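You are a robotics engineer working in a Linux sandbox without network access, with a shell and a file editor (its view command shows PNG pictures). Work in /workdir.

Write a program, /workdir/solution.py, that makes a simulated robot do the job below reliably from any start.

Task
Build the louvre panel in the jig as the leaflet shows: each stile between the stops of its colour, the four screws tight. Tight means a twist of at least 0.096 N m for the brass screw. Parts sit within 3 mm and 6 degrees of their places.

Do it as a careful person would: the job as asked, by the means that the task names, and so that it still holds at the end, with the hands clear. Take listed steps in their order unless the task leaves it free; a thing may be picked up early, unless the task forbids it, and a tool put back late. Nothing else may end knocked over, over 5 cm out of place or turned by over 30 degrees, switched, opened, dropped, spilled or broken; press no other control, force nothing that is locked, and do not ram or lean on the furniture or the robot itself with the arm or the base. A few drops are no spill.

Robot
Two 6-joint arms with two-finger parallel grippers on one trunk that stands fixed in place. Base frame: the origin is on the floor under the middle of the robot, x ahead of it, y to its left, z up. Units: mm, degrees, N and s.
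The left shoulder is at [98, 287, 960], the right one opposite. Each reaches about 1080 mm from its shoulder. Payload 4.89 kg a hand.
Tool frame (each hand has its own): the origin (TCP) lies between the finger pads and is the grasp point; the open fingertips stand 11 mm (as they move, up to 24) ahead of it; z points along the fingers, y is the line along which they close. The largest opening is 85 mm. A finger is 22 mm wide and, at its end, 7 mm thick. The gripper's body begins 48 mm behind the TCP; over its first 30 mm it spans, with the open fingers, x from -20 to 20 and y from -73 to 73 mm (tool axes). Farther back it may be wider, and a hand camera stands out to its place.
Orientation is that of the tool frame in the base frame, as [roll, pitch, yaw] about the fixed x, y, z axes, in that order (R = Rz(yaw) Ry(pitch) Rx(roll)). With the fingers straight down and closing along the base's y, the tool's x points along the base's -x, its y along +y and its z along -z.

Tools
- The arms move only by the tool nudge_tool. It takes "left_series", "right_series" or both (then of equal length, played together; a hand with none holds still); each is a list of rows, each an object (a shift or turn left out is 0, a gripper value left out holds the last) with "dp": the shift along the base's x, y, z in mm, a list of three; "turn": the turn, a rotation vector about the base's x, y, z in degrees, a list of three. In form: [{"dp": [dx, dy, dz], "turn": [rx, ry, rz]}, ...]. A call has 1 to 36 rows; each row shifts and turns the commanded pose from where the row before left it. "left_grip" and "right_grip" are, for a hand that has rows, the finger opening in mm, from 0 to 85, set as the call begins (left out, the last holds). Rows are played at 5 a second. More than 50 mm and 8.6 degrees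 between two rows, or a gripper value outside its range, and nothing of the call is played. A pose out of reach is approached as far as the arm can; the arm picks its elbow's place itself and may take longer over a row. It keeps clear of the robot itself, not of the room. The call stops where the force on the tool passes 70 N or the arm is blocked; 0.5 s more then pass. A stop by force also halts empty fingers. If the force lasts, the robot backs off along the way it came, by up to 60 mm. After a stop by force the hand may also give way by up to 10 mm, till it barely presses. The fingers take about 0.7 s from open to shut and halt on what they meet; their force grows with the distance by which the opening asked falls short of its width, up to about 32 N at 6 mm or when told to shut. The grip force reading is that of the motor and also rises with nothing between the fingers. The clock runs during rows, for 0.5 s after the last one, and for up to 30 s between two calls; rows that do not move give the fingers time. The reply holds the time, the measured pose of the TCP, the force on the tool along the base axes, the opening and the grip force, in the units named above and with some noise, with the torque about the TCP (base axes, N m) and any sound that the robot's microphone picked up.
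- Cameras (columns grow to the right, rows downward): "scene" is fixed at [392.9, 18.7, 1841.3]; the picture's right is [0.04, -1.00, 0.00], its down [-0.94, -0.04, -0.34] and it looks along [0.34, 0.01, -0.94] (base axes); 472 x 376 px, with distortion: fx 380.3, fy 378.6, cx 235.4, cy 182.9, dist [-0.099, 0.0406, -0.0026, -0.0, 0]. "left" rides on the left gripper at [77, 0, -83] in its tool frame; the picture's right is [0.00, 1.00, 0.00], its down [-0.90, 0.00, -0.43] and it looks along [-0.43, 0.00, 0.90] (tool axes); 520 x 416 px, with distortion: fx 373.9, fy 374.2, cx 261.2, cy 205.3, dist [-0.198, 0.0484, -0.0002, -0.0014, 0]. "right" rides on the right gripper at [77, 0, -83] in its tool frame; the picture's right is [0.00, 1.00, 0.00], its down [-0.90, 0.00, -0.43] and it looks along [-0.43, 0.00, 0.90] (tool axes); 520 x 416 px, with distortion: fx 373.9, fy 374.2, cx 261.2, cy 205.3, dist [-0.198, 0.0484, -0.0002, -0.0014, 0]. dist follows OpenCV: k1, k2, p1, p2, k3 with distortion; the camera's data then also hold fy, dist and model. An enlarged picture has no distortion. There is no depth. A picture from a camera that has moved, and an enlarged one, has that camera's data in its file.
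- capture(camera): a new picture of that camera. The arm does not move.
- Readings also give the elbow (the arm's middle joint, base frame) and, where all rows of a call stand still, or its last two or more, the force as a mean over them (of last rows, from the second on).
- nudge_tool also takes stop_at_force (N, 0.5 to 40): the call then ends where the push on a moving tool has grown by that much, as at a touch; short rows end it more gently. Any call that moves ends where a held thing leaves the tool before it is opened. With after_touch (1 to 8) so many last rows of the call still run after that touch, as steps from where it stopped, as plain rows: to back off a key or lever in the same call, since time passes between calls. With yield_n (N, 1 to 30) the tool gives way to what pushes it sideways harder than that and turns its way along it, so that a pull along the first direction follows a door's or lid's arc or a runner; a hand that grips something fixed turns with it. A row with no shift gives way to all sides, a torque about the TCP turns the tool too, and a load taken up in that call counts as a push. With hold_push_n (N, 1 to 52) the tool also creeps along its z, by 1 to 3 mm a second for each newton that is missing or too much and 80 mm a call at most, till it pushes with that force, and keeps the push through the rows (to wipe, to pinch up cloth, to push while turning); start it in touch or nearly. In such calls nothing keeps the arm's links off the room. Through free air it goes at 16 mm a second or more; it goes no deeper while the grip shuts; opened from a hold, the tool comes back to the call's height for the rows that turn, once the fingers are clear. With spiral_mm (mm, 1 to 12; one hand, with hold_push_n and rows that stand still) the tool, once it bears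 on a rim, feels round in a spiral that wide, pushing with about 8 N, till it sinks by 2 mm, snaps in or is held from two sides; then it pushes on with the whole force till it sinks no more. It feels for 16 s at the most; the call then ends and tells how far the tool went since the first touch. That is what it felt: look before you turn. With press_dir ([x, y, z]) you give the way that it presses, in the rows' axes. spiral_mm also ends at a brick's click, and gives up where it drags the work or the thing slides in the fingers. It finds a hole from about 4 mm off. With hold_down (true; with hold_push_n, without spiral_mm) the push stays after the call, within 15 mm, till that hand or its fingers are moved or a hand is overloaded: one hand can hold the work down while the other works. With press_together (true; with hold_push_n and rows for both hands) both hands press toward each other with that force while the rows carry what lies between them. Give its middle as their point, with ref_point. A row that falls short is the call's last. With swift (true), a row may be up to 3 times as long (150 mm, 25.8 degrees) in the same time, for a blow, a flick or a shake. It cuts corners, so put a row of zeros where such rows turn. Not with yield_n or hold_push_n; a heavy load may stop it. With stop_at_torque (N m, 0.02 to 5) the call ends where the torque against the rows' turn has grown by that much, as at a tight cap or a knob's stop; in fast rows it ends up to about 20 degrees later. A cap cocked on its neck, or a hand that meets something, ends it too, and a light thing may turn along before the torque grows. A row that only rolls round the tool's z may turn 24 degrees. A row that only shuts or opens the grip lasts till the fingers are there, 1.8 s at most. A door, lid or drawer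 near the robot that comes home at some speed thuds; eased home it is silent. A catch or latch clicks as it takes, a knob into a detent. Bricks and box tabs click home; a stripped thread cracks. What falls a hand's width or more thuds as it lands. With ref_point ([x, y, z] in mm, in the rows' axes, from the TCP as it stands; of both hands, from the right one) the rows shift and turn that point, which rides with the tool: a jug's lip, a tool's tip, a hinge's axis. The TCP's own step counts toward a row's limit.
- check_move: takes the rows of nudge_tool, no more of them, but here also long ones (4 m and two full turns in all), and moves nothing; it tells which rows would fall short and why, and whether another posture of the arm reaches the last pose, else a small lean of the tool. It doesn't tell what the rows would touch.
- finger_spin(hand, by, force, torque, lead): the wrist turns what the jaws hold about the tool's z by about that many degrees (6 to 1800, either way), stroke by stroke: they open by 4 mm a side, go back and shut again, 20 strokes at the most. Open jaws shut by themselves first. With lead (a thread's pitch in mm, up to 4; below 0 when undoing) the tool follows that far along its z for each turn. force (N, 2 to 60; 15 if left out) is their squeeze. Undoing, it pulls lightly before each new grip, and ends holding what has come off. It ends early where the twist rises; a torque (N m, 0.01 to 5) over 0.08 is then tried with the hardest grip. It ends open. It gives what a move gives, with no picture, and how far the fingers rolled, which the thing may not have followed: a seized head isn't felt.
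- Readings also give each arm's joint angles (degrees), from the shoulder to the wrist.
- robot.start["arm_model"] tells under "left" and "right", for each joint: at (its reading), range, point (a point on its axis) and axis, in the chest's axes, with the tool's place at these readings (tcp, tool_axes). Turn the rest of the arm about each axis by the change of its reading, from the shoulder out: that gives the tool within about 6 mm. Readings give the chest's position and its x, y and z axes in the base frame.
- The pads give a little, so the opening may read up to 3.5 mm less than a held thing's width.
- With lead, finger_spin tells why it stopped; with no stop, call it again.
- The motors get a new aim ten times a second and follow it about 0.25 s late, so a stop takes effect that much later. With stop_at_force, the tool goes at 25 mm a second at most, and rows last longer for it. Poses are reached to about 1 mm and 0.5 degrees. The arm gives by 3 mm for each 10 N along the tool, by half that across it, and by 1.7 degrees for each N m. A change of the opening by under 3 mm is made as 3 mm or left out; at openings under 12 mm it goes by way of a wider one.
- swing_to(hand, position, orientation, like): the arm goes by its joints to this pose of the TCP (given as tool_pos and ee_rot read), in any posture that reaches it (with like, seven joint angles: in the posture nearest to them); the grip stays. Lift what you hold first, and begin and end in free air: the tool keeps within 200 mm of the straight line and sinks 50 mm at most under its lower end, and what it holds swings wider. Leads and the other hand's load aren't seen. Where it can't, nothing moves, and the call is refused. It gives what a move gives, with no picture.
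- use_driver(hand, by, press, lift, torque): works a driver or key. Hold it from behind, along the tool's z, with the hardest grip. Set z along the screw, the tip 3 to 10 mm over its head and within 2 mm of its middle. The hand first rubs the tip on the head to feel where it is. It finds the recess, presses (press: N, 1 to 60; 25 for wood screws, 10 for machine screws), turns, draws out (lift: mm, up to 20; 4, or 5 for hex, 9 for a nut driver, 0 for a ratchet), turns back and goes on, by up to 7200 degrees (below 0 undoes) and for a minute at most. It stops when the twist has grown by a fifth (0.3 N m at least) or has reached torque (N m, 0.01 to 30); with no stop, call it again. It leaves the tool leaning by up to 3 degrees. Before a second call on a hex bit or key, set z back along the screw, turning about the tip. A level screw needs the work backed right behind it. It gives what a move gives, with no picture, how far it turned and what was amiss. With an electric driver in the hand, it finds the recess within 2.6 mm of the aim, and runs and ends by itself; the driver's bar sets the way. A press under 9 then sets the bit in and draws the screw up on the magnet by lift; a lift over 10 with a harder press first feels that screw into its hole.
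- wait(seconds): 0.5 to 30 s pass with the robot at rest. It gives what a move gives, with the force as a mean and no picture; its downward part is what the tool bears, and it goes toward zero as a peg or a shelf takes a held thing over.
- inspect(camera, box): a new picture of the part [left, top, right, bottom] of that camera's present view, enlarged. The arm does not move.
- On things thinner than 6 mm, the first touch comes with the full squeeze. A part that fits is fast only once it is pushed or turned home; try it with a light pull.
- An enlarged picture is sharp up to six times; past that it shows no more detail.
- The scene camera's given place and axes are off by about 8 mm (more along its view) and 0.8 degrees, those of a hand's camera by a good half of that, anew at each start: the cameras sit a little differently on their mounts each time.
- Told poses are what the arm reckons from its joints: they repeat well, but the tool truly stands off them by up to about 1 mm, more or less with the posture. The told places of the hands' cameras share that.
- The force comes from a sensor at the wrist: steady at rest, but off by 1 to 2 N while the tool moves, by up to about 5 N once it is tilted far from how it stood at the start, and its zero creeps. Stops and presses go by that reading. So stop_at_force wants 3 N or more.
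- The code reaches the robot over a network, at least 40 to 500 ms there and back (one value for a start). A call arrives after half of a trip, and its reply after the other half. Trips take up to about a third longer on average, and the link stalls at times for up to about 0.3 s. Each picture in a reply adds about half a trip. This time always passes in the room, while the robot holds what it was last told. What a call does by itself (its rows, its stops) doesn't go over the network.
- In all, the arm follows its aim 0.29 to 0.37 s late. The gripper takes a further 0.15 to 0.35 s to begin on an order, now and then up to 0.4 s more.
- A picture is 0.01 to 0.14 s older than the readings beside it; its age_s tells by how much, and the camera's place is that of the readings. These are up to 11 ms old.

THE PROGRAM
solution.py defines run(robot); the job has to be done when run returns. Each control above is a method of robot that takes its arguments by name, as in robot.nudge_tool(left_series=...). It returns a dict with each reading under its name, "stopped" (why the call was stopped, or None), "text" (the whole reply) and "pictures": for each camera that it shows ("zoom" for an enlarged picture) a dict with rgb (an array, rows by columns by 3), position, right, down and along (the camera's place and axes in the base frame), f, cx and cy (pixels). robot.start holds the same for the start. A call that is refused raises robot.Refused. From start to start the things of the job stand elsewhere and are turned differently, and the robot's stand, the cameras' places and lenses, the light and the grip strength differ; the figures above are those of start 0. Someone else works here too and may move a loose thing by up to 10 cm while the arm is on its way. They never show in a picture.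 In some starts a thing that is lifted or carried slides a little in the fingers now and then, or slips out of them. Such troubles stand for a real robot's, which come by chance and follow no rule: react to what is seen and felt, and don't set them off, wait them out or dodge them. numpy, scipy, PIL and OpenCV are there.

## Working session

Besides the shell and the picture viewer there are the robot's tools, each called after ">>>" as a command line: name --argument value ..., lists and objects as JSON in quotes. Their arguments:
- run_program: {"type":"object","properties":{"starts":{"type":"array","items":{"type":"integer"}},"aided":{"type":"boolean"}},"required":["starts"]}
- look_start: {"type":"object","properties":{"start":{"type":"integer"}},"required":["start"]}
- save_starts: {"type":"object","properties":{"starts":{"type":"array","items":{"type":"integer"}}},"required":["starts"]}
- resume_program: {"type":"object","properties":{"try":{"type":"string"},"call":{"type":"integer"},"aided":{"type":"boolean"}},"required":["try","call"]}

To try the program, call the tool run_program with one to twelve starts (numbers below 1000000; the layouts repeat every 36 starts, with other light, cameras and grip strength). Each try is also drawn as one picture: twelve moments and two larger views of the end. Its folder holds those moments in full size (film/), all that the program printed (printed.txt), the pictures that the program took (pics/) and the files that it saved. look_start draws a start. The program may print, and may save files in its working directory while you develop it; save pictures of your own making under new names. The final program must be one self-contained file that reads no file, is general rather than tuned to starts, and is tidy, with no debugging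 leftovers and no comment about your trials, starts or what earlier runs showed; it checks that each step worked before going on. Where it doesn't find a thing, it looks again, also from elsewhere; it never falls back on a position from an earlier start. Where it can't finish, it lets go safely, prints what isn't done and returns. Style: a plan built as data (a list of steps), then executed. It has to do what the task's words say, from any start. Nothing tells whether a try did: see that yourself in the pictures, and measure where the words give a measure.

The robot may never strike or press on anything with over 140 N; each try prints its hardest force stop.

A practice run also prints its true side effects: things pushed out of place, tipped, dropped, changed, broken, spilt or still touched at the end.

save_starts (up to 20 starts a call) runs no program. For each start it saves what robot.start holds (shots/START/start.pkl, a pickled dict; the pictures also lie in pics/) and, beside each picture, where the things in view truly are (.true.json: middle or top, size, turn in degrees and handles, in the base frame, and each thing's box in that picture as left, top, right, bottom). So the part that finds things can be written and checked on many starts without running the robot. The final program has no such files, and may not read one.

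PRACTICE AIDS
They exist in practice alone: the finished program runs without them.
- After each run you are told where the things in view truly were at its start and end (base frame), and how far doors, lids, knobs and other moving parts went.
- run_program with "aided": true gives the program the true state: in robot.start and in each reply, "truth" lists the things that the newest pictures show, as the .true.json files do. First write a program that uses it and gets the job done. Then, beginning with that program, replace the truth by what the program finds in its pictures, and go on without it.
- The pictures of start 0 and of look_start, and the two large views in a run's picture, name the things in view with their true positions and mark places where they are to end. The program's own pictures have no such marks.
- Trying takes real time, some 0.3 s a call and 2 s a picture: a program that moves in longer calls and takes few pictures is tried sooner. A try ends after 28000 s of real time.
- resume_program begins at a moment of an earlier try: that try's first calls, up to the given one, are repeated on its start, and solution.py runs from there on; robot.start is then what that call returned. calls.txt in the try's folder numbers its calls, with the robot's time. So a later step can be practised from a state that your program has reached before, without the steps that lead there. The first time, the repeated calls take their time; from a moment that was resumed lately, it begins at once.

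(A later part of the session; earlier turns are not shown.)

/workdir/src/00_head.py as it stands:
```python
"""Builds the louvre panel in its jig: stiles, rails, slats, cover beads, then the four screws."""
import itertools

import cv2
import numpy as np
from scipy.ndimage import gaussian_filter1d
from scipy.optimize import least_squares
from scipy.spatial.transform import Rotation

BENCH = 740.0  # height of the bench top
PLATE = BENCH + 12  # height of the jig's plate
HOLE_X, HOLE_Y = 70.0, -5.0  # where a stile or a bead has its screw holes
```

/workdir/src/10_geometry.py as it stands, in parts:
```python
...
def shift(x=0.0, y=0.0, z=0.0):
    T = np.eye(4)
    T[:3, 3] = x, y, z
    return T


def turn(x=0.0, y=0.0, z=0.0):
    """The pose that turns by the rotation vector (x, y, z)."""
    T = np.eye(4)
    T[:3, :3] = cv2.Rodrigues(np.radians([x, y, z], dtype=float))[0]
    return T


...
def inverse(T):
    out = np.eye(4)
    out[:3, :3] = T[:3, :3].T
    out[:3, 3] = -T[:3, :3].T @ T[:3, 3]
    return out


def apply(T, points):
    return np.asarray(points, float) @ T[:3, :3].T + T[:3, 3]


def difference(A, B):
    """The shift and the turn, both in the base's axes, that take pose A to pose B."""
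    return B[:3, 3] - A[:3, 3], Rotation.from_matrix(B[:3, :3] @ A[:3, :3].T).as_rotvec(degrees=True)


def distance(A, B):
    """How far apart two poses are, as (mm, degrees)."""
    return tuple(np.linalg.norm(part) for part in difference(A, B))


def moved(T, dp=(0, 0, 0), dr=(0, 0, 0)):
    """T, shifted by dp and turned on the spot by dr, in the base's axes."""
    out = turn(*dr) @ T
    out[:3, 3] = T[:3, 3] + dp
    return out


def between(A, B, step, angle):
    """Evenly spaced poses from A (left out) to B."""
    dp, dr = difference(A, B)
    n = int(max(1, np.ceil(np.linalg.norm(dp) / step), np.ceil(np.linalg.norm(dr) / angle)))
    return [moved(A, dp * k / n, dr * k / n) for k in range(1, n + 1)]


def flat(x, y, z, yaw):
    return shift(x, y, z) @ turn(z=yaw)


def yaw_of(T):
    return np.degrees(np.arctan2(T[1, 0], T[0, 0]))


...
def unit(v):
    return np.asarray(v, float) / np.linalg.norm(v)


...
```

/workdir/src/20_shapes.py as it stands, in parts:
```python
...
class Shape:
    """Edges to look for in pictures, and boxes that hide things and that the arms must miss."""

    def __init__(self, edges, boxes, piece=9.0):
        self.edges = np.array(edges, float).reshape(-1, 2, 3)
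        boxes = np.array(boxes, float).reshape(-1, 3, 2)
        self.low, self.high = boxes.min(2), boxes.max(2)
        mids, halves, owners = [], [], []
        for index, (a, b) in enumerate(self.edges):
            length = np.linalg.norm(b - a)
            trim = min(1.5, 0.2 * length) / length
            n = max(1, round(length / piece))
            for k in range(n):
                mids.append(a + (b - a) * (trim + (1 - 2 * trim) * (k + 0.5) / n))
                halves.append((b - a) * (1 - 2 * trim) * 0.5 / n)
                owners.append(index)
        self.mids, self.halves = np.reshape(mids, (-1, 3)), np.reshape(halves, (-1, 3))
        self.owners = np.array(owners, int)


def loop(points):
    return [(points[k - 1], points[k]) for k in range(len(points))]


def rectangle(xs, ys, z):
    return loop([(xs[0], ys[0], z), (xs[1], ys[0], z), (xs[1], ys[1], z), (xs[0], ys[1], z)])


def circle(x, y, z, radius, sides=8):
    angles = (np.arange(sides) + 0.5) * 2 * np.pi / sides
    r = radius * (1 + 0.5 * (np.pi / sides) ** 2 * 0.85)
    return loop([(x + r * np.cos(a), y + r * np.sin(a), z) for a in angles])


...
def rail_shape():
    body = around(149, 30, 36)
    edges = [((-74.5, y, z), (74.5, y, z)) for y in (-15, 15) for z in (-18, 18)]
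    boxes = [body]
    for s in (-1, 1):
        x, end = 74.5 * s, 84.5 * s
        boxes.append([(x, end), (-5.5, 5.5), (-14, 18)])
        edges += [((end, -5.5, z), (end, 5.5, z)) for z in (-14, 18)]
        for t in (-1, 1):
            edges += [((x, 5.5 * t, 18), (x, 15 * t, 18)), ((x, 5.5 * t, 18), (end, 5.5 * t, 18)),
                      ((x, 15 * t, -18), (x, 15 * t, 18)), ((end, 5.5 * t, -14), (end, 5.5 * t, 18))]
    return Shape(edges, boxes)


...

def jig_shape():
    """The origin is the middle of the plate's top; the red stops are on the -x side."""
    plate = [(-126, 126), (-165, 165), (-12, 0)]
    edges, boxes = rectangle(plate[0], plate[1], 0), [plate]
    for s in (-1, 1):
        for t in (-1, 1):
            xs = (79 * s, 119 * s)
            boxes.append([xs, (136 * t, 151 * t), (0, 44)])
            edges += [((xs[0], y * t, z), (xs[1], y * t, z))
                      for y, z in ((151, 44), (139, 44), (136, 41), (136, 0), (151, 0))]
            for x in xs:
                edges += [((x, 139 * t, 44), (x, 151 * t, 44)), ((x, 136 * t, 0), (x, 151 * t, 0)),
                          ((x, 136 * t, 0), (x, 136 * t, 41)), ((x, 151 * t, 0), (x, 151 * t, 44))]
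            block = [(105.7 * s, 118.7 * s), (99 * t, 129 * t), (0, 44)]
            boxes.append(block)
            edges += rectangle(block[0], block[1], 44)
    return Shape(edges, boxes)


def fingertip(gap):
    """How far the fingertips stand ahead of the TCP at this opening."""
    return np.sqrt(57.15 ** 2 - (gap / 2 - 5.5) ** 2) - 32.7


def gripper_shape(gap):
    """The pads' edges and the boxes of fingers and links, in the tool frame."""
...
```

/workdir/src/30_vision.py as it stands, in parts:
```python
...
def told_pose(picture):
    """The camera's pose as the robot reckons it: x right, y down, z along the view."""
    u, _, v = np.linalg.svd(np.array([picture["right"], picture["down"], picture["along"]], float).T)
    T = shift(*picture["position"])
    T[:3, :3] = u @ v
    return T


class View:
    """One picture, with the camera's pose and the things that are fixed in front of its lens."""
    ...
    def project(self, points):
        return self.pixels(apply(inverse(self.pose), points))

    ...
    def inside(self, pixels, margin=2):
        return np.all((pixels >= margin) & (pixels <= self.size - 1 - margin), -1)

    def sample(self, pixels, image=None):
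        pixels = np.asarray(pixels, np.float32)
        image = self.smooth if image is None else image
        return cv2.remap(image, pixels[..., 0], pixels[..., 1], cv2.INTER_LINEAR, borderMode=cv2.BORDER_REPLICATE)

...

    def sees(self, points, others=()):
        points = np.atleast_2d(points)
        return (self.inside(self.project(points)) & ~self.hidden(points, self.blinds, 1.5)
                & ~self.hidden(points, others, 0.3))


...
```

View /workdir/pics/s.png

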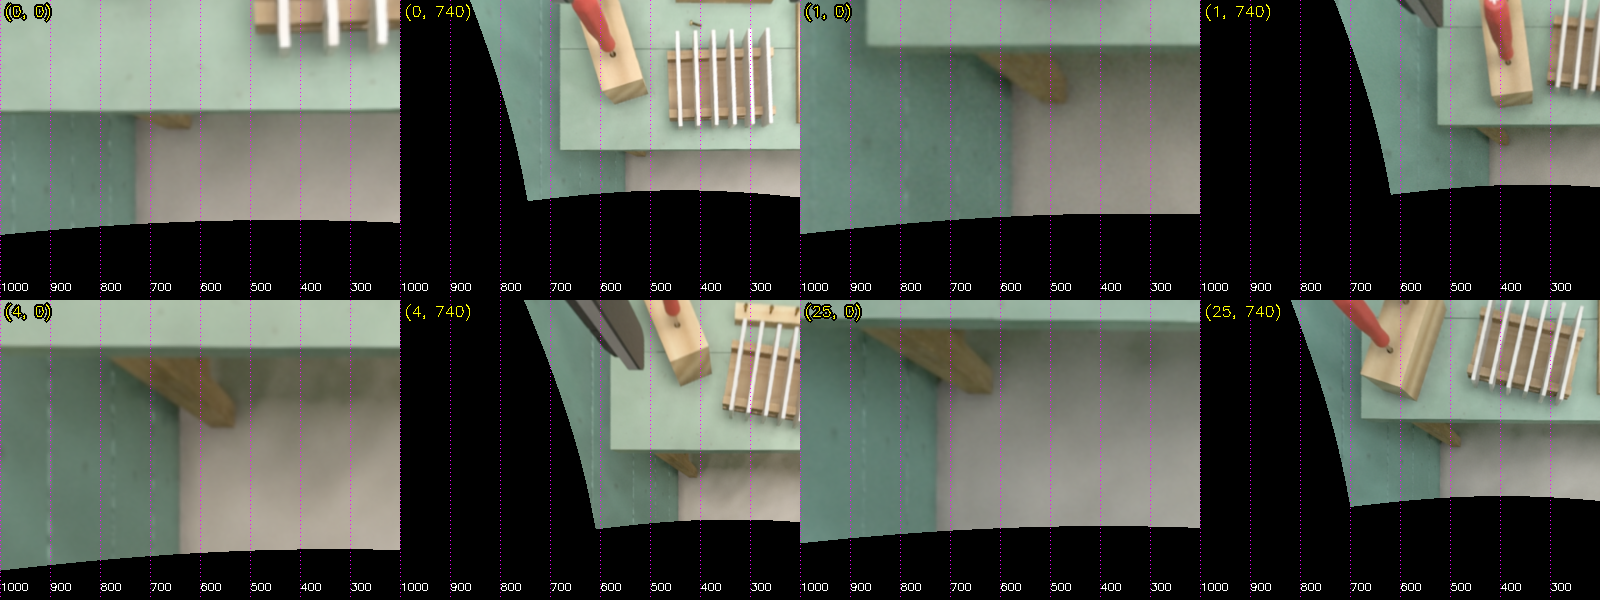

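```bash
cd /workdir
cat > src/35_finding.py <<'E'


# ---------------------------------------------------------------- finding things by colour

def ramp(value, low, high):
    return np.clip((value - low) / (high - low), 0, 1)


def hues(rgb):
    """How much each pixel looks like each of the colours that matter here, from 0 to 1."""
    r, g, b = (rgb[..., k] + 8.0 for k in range(3))
    warm, cool = np.log(r / g), np.log(b / g)
    lit = ramp(np.maximum(np.maximum(r, g), b), 45, 75)
    red = ramp(warm + cool, 0.15, 0.4) * ramp(warm, 0.2, 0.35) * lit
    return {"red": red,
            "blue": ramp(cool, 0.2, 0.4) * ramp(warm, 0.1, 0.0) * lit,
            "brown": ramp(warm, 0.17, 0.3) * (1 - red),
            "pale": ramp(warm, -0.08, 0.02) * ramp(warm, 0.36, 0.26) * ramp(cool, -0.12, -0.22) * lit,
            "yellow": ramp(cool, -0.8, -1.1) * ramp(warm, 0.55, 0.4) * lit,
            "green": ramp(warm, -0.04, -0.14),
            "white": ramp(np.abs(warm), 0.18, 0.1) * ramp(np.abs(cool), 0.22, 0.14) * ramp(g, 130, 180)}


class Plan:
    """Views redrawn from straight above, true to scale for whatever lies at height z."""

    def __init__(self, views, z, centre, half, cell=2.0):
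        self.z, self.cell, self.centre = z, cell, np.array(centre[:2], float)
        xs, ys = (c + np.arange(-(h // cell), h // cell + 1) * cell for c, h in zip(centre, half))
        self.points = np.stack(np.broadcast_arrays(xs[None, :], ys[:, None], z), -1)
        self.layers = []
        for view in views:
            pixels = view.project(self.points)
            seen = view.inside(pixels) & (view.sample(pixels, view.free()) > 0.9)
            self.layers.append((view.sample(pixels), seen))
        self.seen = sum(seen.astype(np.float32) for _, seen in self.layers)
        maps = [(hues(rgb), seen) for rgb, seen in self.layers]
        self.hue = {name: (sum(m[name] * seen for m, seen in maps) / np.maximum(self.seen, 1)).astype(np.float32)
                    for name in maps[0][0]}

    def scan(self, pattern, yaws, count, apart=20.0):
        """The best poses for a pattern of (hue, weight, [(xs, ys), ...]) patches, as (score, pose) pairs."""
        rows, cols = self.seen.shape
        size = int(np.hypot(rows, cols)) | 1
        seen = np.minimum(self.seen, 1)
        signed = {name: (2 * self.hue[name] - 1) * seen for name, _, _ in pattern}
        pad = int(max(np.abs(patches).max() for _, _, patches in pattern) / self.cell) + 2
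        size += 2 * pad
        total = sum(abs(weight) for _, weight, _ in pattern)
        peaks = []
        for yaw in yaws:
            R = turn(z=yaw)[:2, :2]
            warp = np.c_[R, (np.array([cols, rows]) - 1) / 2 - R @ np.full(2, (size - 1) / 2)]
            sums = {name: cv2.integral(cv2.warpAffine(image, warp, (size, size), flags=cv2.WARP_INVERSE_MAP + 1),
                                       sdepth=cv2.CV_32F) for name, image in signed.items()}
            score = np.zeros((size - 2 * pad,) * 2, np.float32)
            for name, weight, patches in pattern:
                bounds = np.floor(np.sort(patches) / self.cell + 0.999).astype(int) + pad
                area = np.prod(bounds[..., 1] - bounds[..., 0], 1).sum()
                for xs, ys in bounds:
                    for (x, y), sign in zip(itertools.product(xs, ys), (1, -1, -1, 1)):
                        score += sums[name][y:y + len(score), x:x + len(score)] * (sign * weight / area / total)
            for _ in range(count):
                _, best, _, spot = cv2.minMaxLoc(score)
                xy = self.centre + R @ (np.array(spot) + pad - (size - 1) / 2) * self.cell
                peaks.append((best, xy, yaw))
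                cv2.circle(score, spot, int(apart / self.cell), -1.0, -1)
        found = []
        for best, xy, yaw in sorted(peaks, key=lambda peak: -peak[0]):
            if len(found) < count and all(np.linalg.norm(xy - T[:2, 3]) > apart for _, T in found):
                found.append((best, flat(*xy, self.z, yaw)))
        return found


def both_ends(xs, ys):
    return [(xs, ys), ((-xs[0], -xs[1]), ys)]


def both_sides(xs, ys):
    return [(xs, ys), (xs, (-ys[0], -ys[1]))]


JIG_PATTERN = [("red", 1, both_sides((-119, -79), (137, 153))), ("blue", 1, both_sides((79, 119), (137, 153))),
               ("red", -0.4, both_sides((-75, -60), (137, 153))), ("blue", -0.4, both_sides((123, 138), (137, 153)))]
E
python3 - <<'E'
import re
s=open('/workdir/src/30_vision.py').read()
s=s.replace('''    def sees(self''','''    def free(self):
        """An image that is 0 where the fingers and their load cover the picture, else 1."""
        mask = np.ones(self.rgb.shape[:2], np.float32)
        for shape, T in self.blinds:
            for low, high in zip(shape.low - 2, shape.high + 2):
                steps = [np.linspace(a, b, 5) for a, b in zip(low, high)]
                pixels = self.project(apply(T, list(itertools.product(*steps))))
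                cv2.fillConvexPoly(mask, cv2.convexHull(pixels.astype(np.int32)), 0.0)
        return mask

    def sees(self''')
open('/workdir/src/30_vision.py','w').write(s)
s=open('/workdir/src/20_shapes.py').read()
a=s.index('def jig_shape');b=s.index('def fingertip')
s=s[:a]+'''def jig_shape():
    """The origin is the middle of the plate's top; the red stops are on the -x side."""
    plate = [(-124.7, 124.7), (-164.7, 164.7), (-12, 0)]
    edges, boxes = rectangle(plate[0], plate[1], 0), [plate]
    for s, t in itertools.product((-1, 1), repeat=2):
        xs, (inner, bevel, outer) = (78.2 * s, 119 * s), (137 * t, 141 * t, 153 * t)
        edges += [((xs[0], y, z), (xs[1], y, z))
                  for y, z in ((outer, 42), (bevel, 42), (inner, 40.5), (inner, 0), (outer, 0))]
        for x in xs:
            edges += [((x, bevel, 42), (x, outer, 42)), ((x, inner, 0), (x, outer, 0)),
                      ((x, inner, 0), (x, inner, 40.5)), ((x, outer, 0), (x, outer, 42))]
        block = [(105.8 * s, 118.8 * s), (100.5 * t, 129.6 * t), (0, 41)]
        edges += rectangle(block[0], block[1], 41)
        boxes += [[xs, (inner, outer), (0, 42)], block]
    return Shape(edges, boxes)


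'''+s[b:]
s=s.replace('5.5 * t','5.8 * t').replace('(-5.5, 5.5), (-14','(-5.8, 5.8), (-14').replace('((end, -5.5, z), (end, 5.5, z))','((end, -5.8, z), (end, 5.8, z))')
open('/workdir/src/20_shapes.py','w').write(s)
E
cat > src/40_arms.py <<'E'


# ---------------------------------------------------------------- reach and clearance

SIDE = {"left": 1, "right": -1}
UPPER_ARM, FOREARM, SIDESTEP, WRIST, HAND = 425.0, 392.0, 134.1, 100.0, 242.1
JOINT_LOW = np.array([-160, -85, 9, -60, 25, -168])  # the joints' ranges, less a margin
JOINT_HIGH = np.array([160, 105, 150, 200, 155, 168])


def shoulder(side):
    return np.array([60.0, 420.0 * SIDE[side], 960.0])


def joints_for(side, poses):
    """The six joint angles for each tool pose, with the elbow up. Out of reach, the elbow is at zero."""
    m, poses = SIDE[side], np.reshape(poses, (-1, 4, 4))
    z = poses[:, :3, 2]
    wrist = poses[:, :3, 3] - HAND * z - shoulder(side)
    radius = np.maximum(np.hypot(wrist[:, 0], wrist[:, 1]), SIDESTEP)
    heading = np.arctan2(wrist[:, 1], wrist[:, 0]) + m * np.arcsin(SIDESTEP / radius)
    out, across = arm_plane(heading)
    axis = np.cross(z, across)
    axis /= np.maximum(np.linalg.norm(axis, axis=1, keepdims=True), 1e-9)
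    ahead, up = np.sum((wrist - WRIST * axis) * out, 1), (wrist - WRIST * axis)[:, 2]
    elbow = np.arccos(np.clip((ahead ** 2 + up ** 2 - UPPER_ARM ** 2 - FOREARM ** 2) / (2 * UPPER_ARM * FOREARM), -1, 1))
    lift = np.arctan2(ahead, up) - np.arctan2(FOREARM * np.sin(elbow), UPPER_ARM + FOREARM * np.cos(elbow))
    dip = np.arctan2(-axis[:, 2], np.sum(axis * out, 1))
    swing = np.pi / 2 + m * np.arcsin(np.clip(np.sum(z * across, 1), -1, 1))
    roll = -m * np.arctan2(np.sum(poses[:, :3, 1] * axis, 1), -np.sum(poses[:, :3, 0] * axis, 1))
    return np.degrees(np.stack([-m * heading, lift, elbow, lift + elbow - dip, swing, roll], 1))


def arm_plane(heading):
    c, s = np.cos(heading), np.sin(heading)
    return np.stack([c, s, 0 * c], 1), np.stack([-s, c, 0 * c], 1)


def arm_at(side, joints):
    """For each set of joint angles, the tool's pose and the middles of balls that cover the arm."""
    m, up = SIDE[side], np.array([0.0, 0.0, 1.0])
    q = np.radians(np.reshape(joints, (-1, 6))).T[:, :, None]
    out, across = arm_plane(-m * q[0, :, 0])
    bend, dip = q[1] + q[2], q[1] + q[2] - q[3]
    elbow = shoulder(side) + UPPER_ARM * (np.sin(q[1]) * out + np.cos(q[1]) * up) - m * 7 * across
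    knuckle = elbow + FOREARM * (np.sin(bend) * out + np.cos(bend) * up)
    axis = np.cos(dip) * out - np.sin(dip) * up
    corner = knuckle - m * (SIDESTEP - 7) * across
    wrist = corner + WRIST * axis
    z = np.sin(q[4]) * np.cross(across, axis) - m * np.cos(q[4]) * across
    x = -np.cos(q[5]) * axis - m * np.sin(q[5]) * np.cross(axis, z)
    poses = np.tile(np.eye(4), (len(z), 1, 1))
    poses[:, :3] = np.stack([x, np.cross(z, x), z, wrist + HAND * z], 2)
    links = [(elbow, knuckle, 11), (knuckle + m * 16 * across, corner, 5), (corner - 20 * axis, wrist, 4)]
    return poses, np.stack([a + (b - a) * k for a, b, n in links for k in np.linspace(0, 1, n)], 1)


ARM_RADII = np.r_[np.linspace(62, 50, 11), np.full(9, 50.0)]


def hand_balls(gap):
    """Balls (x, y, z, radius) that cover the hand at this opening, in the tool frame."""
    tip, half = fingertip(gap), gap / 2
    balls = [(0, 0, z, 44) for z in range(-135, -271, -27)]
    balls += [(28 * np.cos(a), 28 * np.sin(a), -108, 15) for a in np.arange(8) * np.pi / 4]
    balls += [(-45, 0, -95, 19), (-45, 0, -114, 19), (83, 0, -101, 27), (55, 0, -120, 14)]
    for s in (-1, 1):
        balls += [(x, s * (half + 3.75), tip - 3.75 - 7 * k, 3.75) for x in (-7.25, 0, 7.25) for k in range(5)]
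        balls += [(x, s * (half + y), tip - back, 4) for x in (-3, 3) for y, back in ((6, 14), (9, 22), (10, 30))]
        balls += [(x, s * (half + 9), tip - 45, 9) for x in (-11, 0, 11)]
        knee, hip = np.array([half + 27, tip - 50]), np.array([53 + 0.14 * gap, -62 - 0.3 * gap])
        balls += [(x, s * y, z, 11) for x in (-5, 5) for y, z in np.linspace(knee, hip, 4)]
        balls += [(0, s * 14, -68, 21), (0, s * 30, -80, 21)]
    return np.array(balls, float)


def gaps_to(points, radii, things):
    """For each row of balls, the least gap to the boxes of these (shape, pose) pairs."""
    least = np.full(len(points), 99.0)
    low, high = points.min(1) - radii.max(), points.max(1) + radii.max()
    for shape, T in things:
        corners = apply(T, list(itertools.product(*zip(shape.low.min(0), shape.high.max(0)))))
        rows = np.all((low < corners.max(0) + 40) & (high > corners.min(0) - 40), 1)
        if rows.any():
            local = apply(inverse(T), points[rows]).astype(np.float32)
            for a, b in zip(shape.low, shape.high):
                beyond = np.abs(local - ((a + b) / 2).astype(np.float32)) - ((b - a) / 2).astype(np.float32)
                gap = np.linalg.norm(np.maximum(beyond, 0), axis=2) + np.minimum(beyond.max(2), 0) - radii
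                least[rows] = np.minimum(least[rows], gap.min(1))
    return least
E
cat > src/45_hand.py <<'E'


# ---------------------------------------------------------------- a hand and its camera

class Trouble(Exception):
    """Something did not go as planned; the step looks again and tries anew."""


LENS = shift(76.9, 0, -82.1) @ turn(y=-25.48) @ turn(z=90)  # the camera in the tool frame, as built


class Hand:
    def __init__(self, robot, side, world):
        self.robot, self.side, self.world = robot, side, world
        self.other = None
        self.mount = np.eye(4)  # how far the camera is off its told place
        self.load = None  # (shape, pose in the tool frame) of what the hand holds
        self.random = np.random.default_rng(0)
        self.read(robot.start)
        self.aim = self.pose  # the commanded pose

    def read(self, reply):
        self.pose = shift(*reply[f"{self.side}_tool_pos"])
        self.pose[:3, :3] = Rotation.from_euler("xyz", reply[f"{self.side}_ee_rot"], degrees=True).as_matrix()
        self.gap = float(reply[f"{self.side}_finger_gap"])
        self.force = np.array(reply.get(f"{self.side}_mean force", reply[f"{self.side}_ft_force"]), float)
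        self.torque = np.array(reply[f"{self.side}_torque"], float)
        self.reply = reply

    # ---- moving

    def play(self, poses, grip=None, **options):
        """Runs through these poses, one a row. Tells whether a force stopped it."""
        for first in range(0, len(poses), 36):
            rows = []
            for T in poses[first:first + 36]:
                dp, dr = difference(self.aim, T)
                rows.append({"dp": dp.tolist(), "turn": dr.tolist()})
                self.aim = T
            if grip is not None:
                options[f"{self.side}_grip"] = float(grip)
            self.read(self.robot.nudge_tool(**{f"{self.side}_series": rows}, **options))
            if self.reply["stopped"] or "hold_push_n" in options or "yield_n" in options:
                self.aim = self.pose
            if self.reply["stopped"]:
                return True
        return False

    def line(self, goal, step=30.0, **options):
        return self.play(between(self.aim, goal, step, 6.0), **options)

    def feel(self, goal, force, step=4.0, **options):
        """Goes slowly toward the goal. Tells whether it met something."""
        return self.line(goal, step, stop_at_force=force, **options)

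    def rest(self, seconds=0.5):
        self.read(self.robot.wait(seconds=seconds))

    def grip(self, opening):
        self.play([self.aim] * 3, opening)

    def settle(self, goal, near=0.35, straight=0.15):
        """Brings the measured pose to the goal, making up for the play in the joints."""
        for _ in range(4):
            dp, dr = difference(self.pose, goal)
            if np.linalg.norm(dp) < near and np.linalg.norm(dr) < straight:
                break
            if self.line(moved(self.aim, 0.8 * dp, 0.8 * dr)):
                raise Trouble(f"the {self.side} hand met something")

    # ---- planning

    def balls(self, joints, gap, load):
        poses, arm = arm_at(self.side, joints)
        hand = hand_balls(gap)
        if load is not None:
            hand = np.vstack([hand, np.c_[apply(load[1], load[0].skin), np.zeros(len(load[0].skin))]])
        points = np.einsum("nij,mj->nmi", poses[:, :3, :3], hand[:, :3]) + poses[:, None, :3, 3]
        return (points, hand[:, 3]), (arm, ARM_RADII)

    def room_at(self, joints, gap=None, load=None, skip=()):
        """The least gap to anything at each set of joint angles; far below zero if out of reach."""
        room = np.full(len(joints), -99.0)
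        rows = np.all((joints > JOINT_LOW) & (joints < JOINT_HIGH), 1)
        if not rows.any():
            return room
        things = self.world.things(skip)
        groups = self.balls(joints[rows], self.gap if gap is None else gap, load)
        room[rows] = np.min([gaps_to(points, radii, things) for points, radii in groups], 0)
        if "other hand" not in skip:
            theirs = self.other.balls(joints_for(self.other.side, self.other.pose), self.other.gap, None)
            for (points, radii), (spots, sizes) in itertools.product(groups, theirs):
                big, large = radii > 10, sizes > 10
                apart = np.linalg.norm(points[:, big, None] - spots[:, None, large], axis=3)
                room[rows] = np.minimum(room[rows], (apart - radii[big, None] - sizes[large]).min((1, 2)) - 5)
        return room

    def room(self, poses, gap=None, load=None, skip=()):
        return self.room_at(joints_for(self.side, poses), gap, load, skip)

    def route(self, goal, gap):
        """Joint angles along a free way to the goal, over one or two waypoints if need be."""
        start, end = joints_for(self.side, [self.aim, goal])
        start, gap = np.clip(start, JOINT_LOW + 0.1, JOINT_HIGH - 0.1), max(gap, self.gap)
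        ends = self.room_at(np.array([start, end]), gap, self.load)

        def leg(a, b):
            way = np.linspace(a, b, int(np.abs((b - a) * [1, 1, 1, 0.5, 0.5, 0.3]).max()) + 2)
            need = np.full(len(way), 14.0)
            for spot, room in zip((start, end), ends):
                need = np.minimum(need, room - 1 + 1.5 * np.abs(way - spot).max(1))
            return way if np.all(self.room_at(way, gap, self.load) >= need) else None

        way = leg(start, end)
        if way is not None:
            return way
        ahead, behind = [], []
        for attempt in range(250):
            wild = min(1.0, attempt / 60)
            share = self.random.choice([0.0, 0.5, 1.0, self.random.random()])
            base = arm_at(self.side, start + share * (end - start))[0][0]
            lift = [-self.random.uniform(0, 30 + 220 * wild), self.random.normal(0, 90 * wild),
                    self.random.uniform(20, 70 + 130 * wild)]
            via = joints_for(self.side, moved(base, lift, self.random.normal(0, 12 * wild, 3)))[0]
            if self.room_at(via[None], gap, self.load)[0] < 16:
                continue
            first, last = leg(start, via), leg(via, end)
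            if first is not None and last is not None:
                return np.vstack([first, last])
            pairs = [(first, b) for b in behind[-4:] if first is not None]
            pairs += [(a, last) for a in ahead[-4:] if last is not None]
            for a, b in pairs:
                middle = leg(a[-1], b[0])
                if middle is not None:
                    return np.vstack([a, middle, b])
            ahead += [first] if first is not None else []
            behind += [last] if last is not None else []
        raise Trouble(f"no free way for the {self.side} hand")

    def travel(self, goal, grip=None):
        """Goes to the goal by a free way, easing in and out."""
        joints = self.route(goal, self.gap if grip is None else grip)
        poses = arm_at(self.side, joints)[0]
        step, angle = (32.0, 6.0) if self.load else (42.0, 7.5)
        moves = np.array([distance(a, b) for a, b in zip(poses, poses[1:])]) / [step, angle]
        run = np.r_[0, np.cumsum(moves.max(1) + 1e-6)]
        speeds = np.r_[0.35, 0.7, np.ones(max(0, int(np.ceil(run[-1] - 2.1)))), 0.7, 0.35]
        marks = np.cumsum(speeds) * run[-1] / speeds.sum()
        rows = arm_at(self.side, np.stack([np.interp(marks, run, q) for q in joints.T], 1))[0]
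        rows = between(self.aim, rows[0], 45, 8) + list(rows[1:-1]) + [goal]
        if self.play(rows, grip) or distance(self.pose, goal)[0] > 5:
            raise Trouble(f"the {self.side} hand was held up on its way")

    # ---- looking

    def view(self, picture):
        tool = told_pose(picture) @ inverse(LENS)
        blinds = [(gripper_shape(self.gap), tool)]
        view = View(picture, self.mount, blinds)
        view.tool = tool
        return view

    def look(self):
        return self.view(self.robot.capture(camera=self.side)["pictures"][self.side])

    def zoom(self, view, point, times):
        """An enlarged picture round a point, from where this view was taken."""
        half = view.size / 2 / times
        middle = np.clip(view.project(point), half, view.size - half)
        box = [int(v) for v in (*(middle - half), *(middle + half))]
        return self.view(self.robot.inspect(camera=self.side, box=box)["pictures"]["zoom"])

    def lookouts(self, target, far, yaw=0.0, tilt=20.0, turns=(0,)):
        """Free tool poses that put the target in the picture's clear part, those nearest the wish first."""
        options = []
        for dy, dt, scale in itertools.product(turns, (0, 8, 16, 26, 36), (1.0, 0.85, 1.2)):
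            camera = turn(z=yaw + dy) @ turn(y=25.48 - tilt - dt) @ FINGERS_DOWN @ LENS
            camera[:3, 3] = target - camera[:3, :3] @ unit([0, -0.08, 1]) * far * scale
            options.append((abs(dy) / 3 + dt + 60 * abs(scale - 1), camera @ inverse(LENS)))
        poses = np.array([T for _, T in sorted(options, key=lambda option: option[0])])
        return poses[self.room(poses, 85.0, self.load) > 14]

    def look_at(self, target, far, yaw=0.0, tilt=20.0, turns=(0, -20, 20, -40, 40)):
        poses = self.lookouts(np.asarray(target, float), far, yaw, tilt, turns)
        if not len(poses):
            raise Trouble(f"the {self.side} hand finds no place to look from")
        self.travel(poses[0], None if self.load else 85.0)
        return self.look()


class World:
    """Where the things are, as far as is known."""

    def __init__(self):
        self.shapes, self.poses = {}, {}
        self.put("bench", Shape([], [[(560, 1500), (-900, 900), (BENCH - 50, BENCH)]]), np.eye(4))

    def put(self, name, shape, T):
        self.shapes[name], self.poses[name] = shape, T

    def drop(self, name):
        self.poses.pop(name, None)

    def things(self, skip=()):
        return [(self.shapes[name], T) for name, T in self.poses.items() if name not in skip]
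E
python3 - <<'E'
s=open('/workdir/src/20_shapes.py').read()
s=s.replace('''        self.owners = np.array(owners, int)
''','''        self.owners = np.array(owners, int)

    @functools.cached_property
    def skin(self):
        """Points along the boxes' long edges, to stand for the shape while it is carried."""
        points = []
        for low, high in zip(self.low, self.high):
            counts = np.where(high - low == (high - low).max(), (high - low) // 12 + 2, 2).astype(int)
            points += itertools.product(*map(np.linspace, low, high, counts))
        return np.array(points)
''')
open('/workdir/src/20_shapes.py','w').write(s)
E
sed -i 's/^import itertools/import functools\nimport itertools/' src/00_head.py
python3 - <<'E'
exec(open('/workdir/dev.py').read())
for side in SIDE:
    T=np.array([flat(700,SIDE[side]*200,900,y)@turn(15,-20,0)@FINGERS_DOWN for y in(-100,0,70)])
    q=joints_for(side,T);print(np.abs(arm_at(side,q)[0]-T).max())
D=pickle.load(open('runs/006_start0/cal.pkl','rb'))
for s,l,pc in D[:16:5]:
    T=told_pose(pc)@inverse(LENS);print(joints_for(s,T),l['right_joint angles'],T[:3,3],l['right_tool_pos'],arm_at(s,joints_for(s,T))[1][0,0],l['right_elbow'])
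pc=D[6][2];v=View(pc,np.eye(4),[(gripper_shape(85),told_pose(pc)@inverse(LENS))])
t=time.time();P=Plan([v],794,(800,-20),(260,330));print([(round(a,2),b[:3,3],yaw_of(b)) for a,b in P.scan(JIG_PATTERN,range(-20,21,2),2)],time.time()-t)
E
```

```text
2.2737367544323206e-13
2.2737367544323206e-13
[[25.46 39.9  53.37 92.81 89.67 25.48]] [25.5, 40.0, 0.0, 53.1, 92.5, 89.8, 25.5] [ 689.8    29.92 1020.76] [689.9, 30.6, 1021.1] [ 303.15 -296.49 1286.03] [303.9, -295.9, 1285.3]
[[ 20.6   37.96  56.71  94.31  90.03 -24.48]] [20.6, 37.9, 0.0, 56.8, 94.4, 90.1, -24.6] [ 715.43  -30.47 1020.44] [715.6, -30.8, 1019.9] [ 302.23 -321.46 1295.1 ] [302.1, -322.0, 1295.0]
[[ 17.56  44.97  44.65  89.48  90.42 -72.16]] [17.6, 45.0, 0.0, 44.6, 89.5, 90.5, -72.2] [ 774.96  -54.94 1020.91] [775.0, -54.8, 1020.7] [ 344.27 -322.69 1260.66] [343.9, -322.0, 1260.0]
[[ 14.58  35.68  74.12 109.88  89.56 104.74]] [14.6, 35.7, 0.0, 74.1, 109.9, 89.6, 104.8] [ 719.72 -107.95  930.5 ] [719.9, -108.3, 930.7] [ 298.13 -350.85 1305.23] [298.0, -351.0, 1305.2]
[(0.42, array([782.,  44., 794.]), np.float64(0.0)), (0.41, array([780., 330., 794.]), np.float64(0.0))] 0.200486421585083
```

```bash
cd /workdir && ls -la . src runs && wc -l src/*.py
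```

```text
.:
total 76
drwxr-xr-x  7 agent agent 4096 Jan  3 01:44 .
drwxr-xr-x 22 root  root  4096 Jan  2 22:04 ..
-rw-r--r--  1 agent agent 1046 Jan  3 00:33 ba.py
-rw-r--r--  1 agent agent 2570 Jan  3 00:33 base.py
-rw-r--r--  1 agent agent 2585 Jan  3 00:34 cal1.py
-rw-r--r--  1 agent agent 4049 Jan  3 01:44 dev.py
-rw-r--r--  1 agent agent  422 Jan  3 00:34 m0.pkl
-rw-r--r--  1 agent agent  999 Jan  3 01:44 m1.py
-rw-r--r--  1 agent agent 2121 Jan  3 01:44 m2.py
drwxr-xr-x  2 agent agent 4096 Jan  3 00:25 pics
drwxr-xr-x  8 agent agent 4096 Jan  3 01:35 runs
-rw-r--r--  1 agent agent  591 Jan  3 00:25 sheet.py
drwxr-xr-x 38 agent agent 4096 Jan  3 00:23 shots
-rw-r--r--  1 agent agent 3782 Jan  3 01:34 solution.py
drwxr-xr-x  2 agent agent 4096 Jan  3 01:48 src
drwxr-xr-x  3 agent agent 4096 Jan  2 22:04 start0
-rw-r--r--  1 agent agent 1212 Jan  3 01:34 t1.py
-rw-r--r--  1 agent agent 1281 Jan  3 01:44 th0.pkl

runs:
total 32
drwxr-xr-x 8 agent agent 4096 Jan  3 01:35 .
drwxr-xr-x 7 agent agent 4096 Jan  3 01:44 ..
drwxr-xr-x 3 agent agent 4096 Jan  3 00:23 003_start1
drwxr-xr-x 4 agent agent 4096 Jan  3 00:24 004_start0
drwxr-xr-x 4 agent agent 4096 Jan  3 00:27 005_start0
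drwxr-xr-x 4 agent agent 4096 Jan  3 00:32 006_start0
drwxr-xr-x 4 agent agent 4096 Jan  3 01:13 007_start0
drwxr-xr-x 4 agent agent 4096 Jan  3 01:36 008_start1

src:
total 64
drwxr-xr-x 2 agent agent  4096 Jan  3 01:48 .
drwxr-xr-x 7 agent agent  4096 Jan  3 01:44 ..
-rw-r--r-- 1 agent agent   459 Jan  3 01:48 00_head.py
-rw-r--r-- 1 agent agent  1909 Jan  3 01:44 10_geometry.py
-rw-r--r-- 1 agent agent  6368 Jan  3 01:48 20_shapes.py
-rw-r--r-- 1 agent agent 10261 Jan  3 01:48 30_vision.py
-rw-r--r-- 1 agent agent  4349 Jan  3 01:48 35_finding.py
-rw-r--r-- 1 agent agent  4843 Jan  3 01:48 40_arms.py
-rw-r--r-- 1 agent agent  9835 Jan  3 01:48 45_hand.py
   13 src/00_head.py
   75 src/10_geometry.py
  144 src/20_shapes.py
  198 src/30_vision.py
   84 src/35_finding.py
   90 src/40_arms.py
  205 src/45_hand.py
  809 total
```

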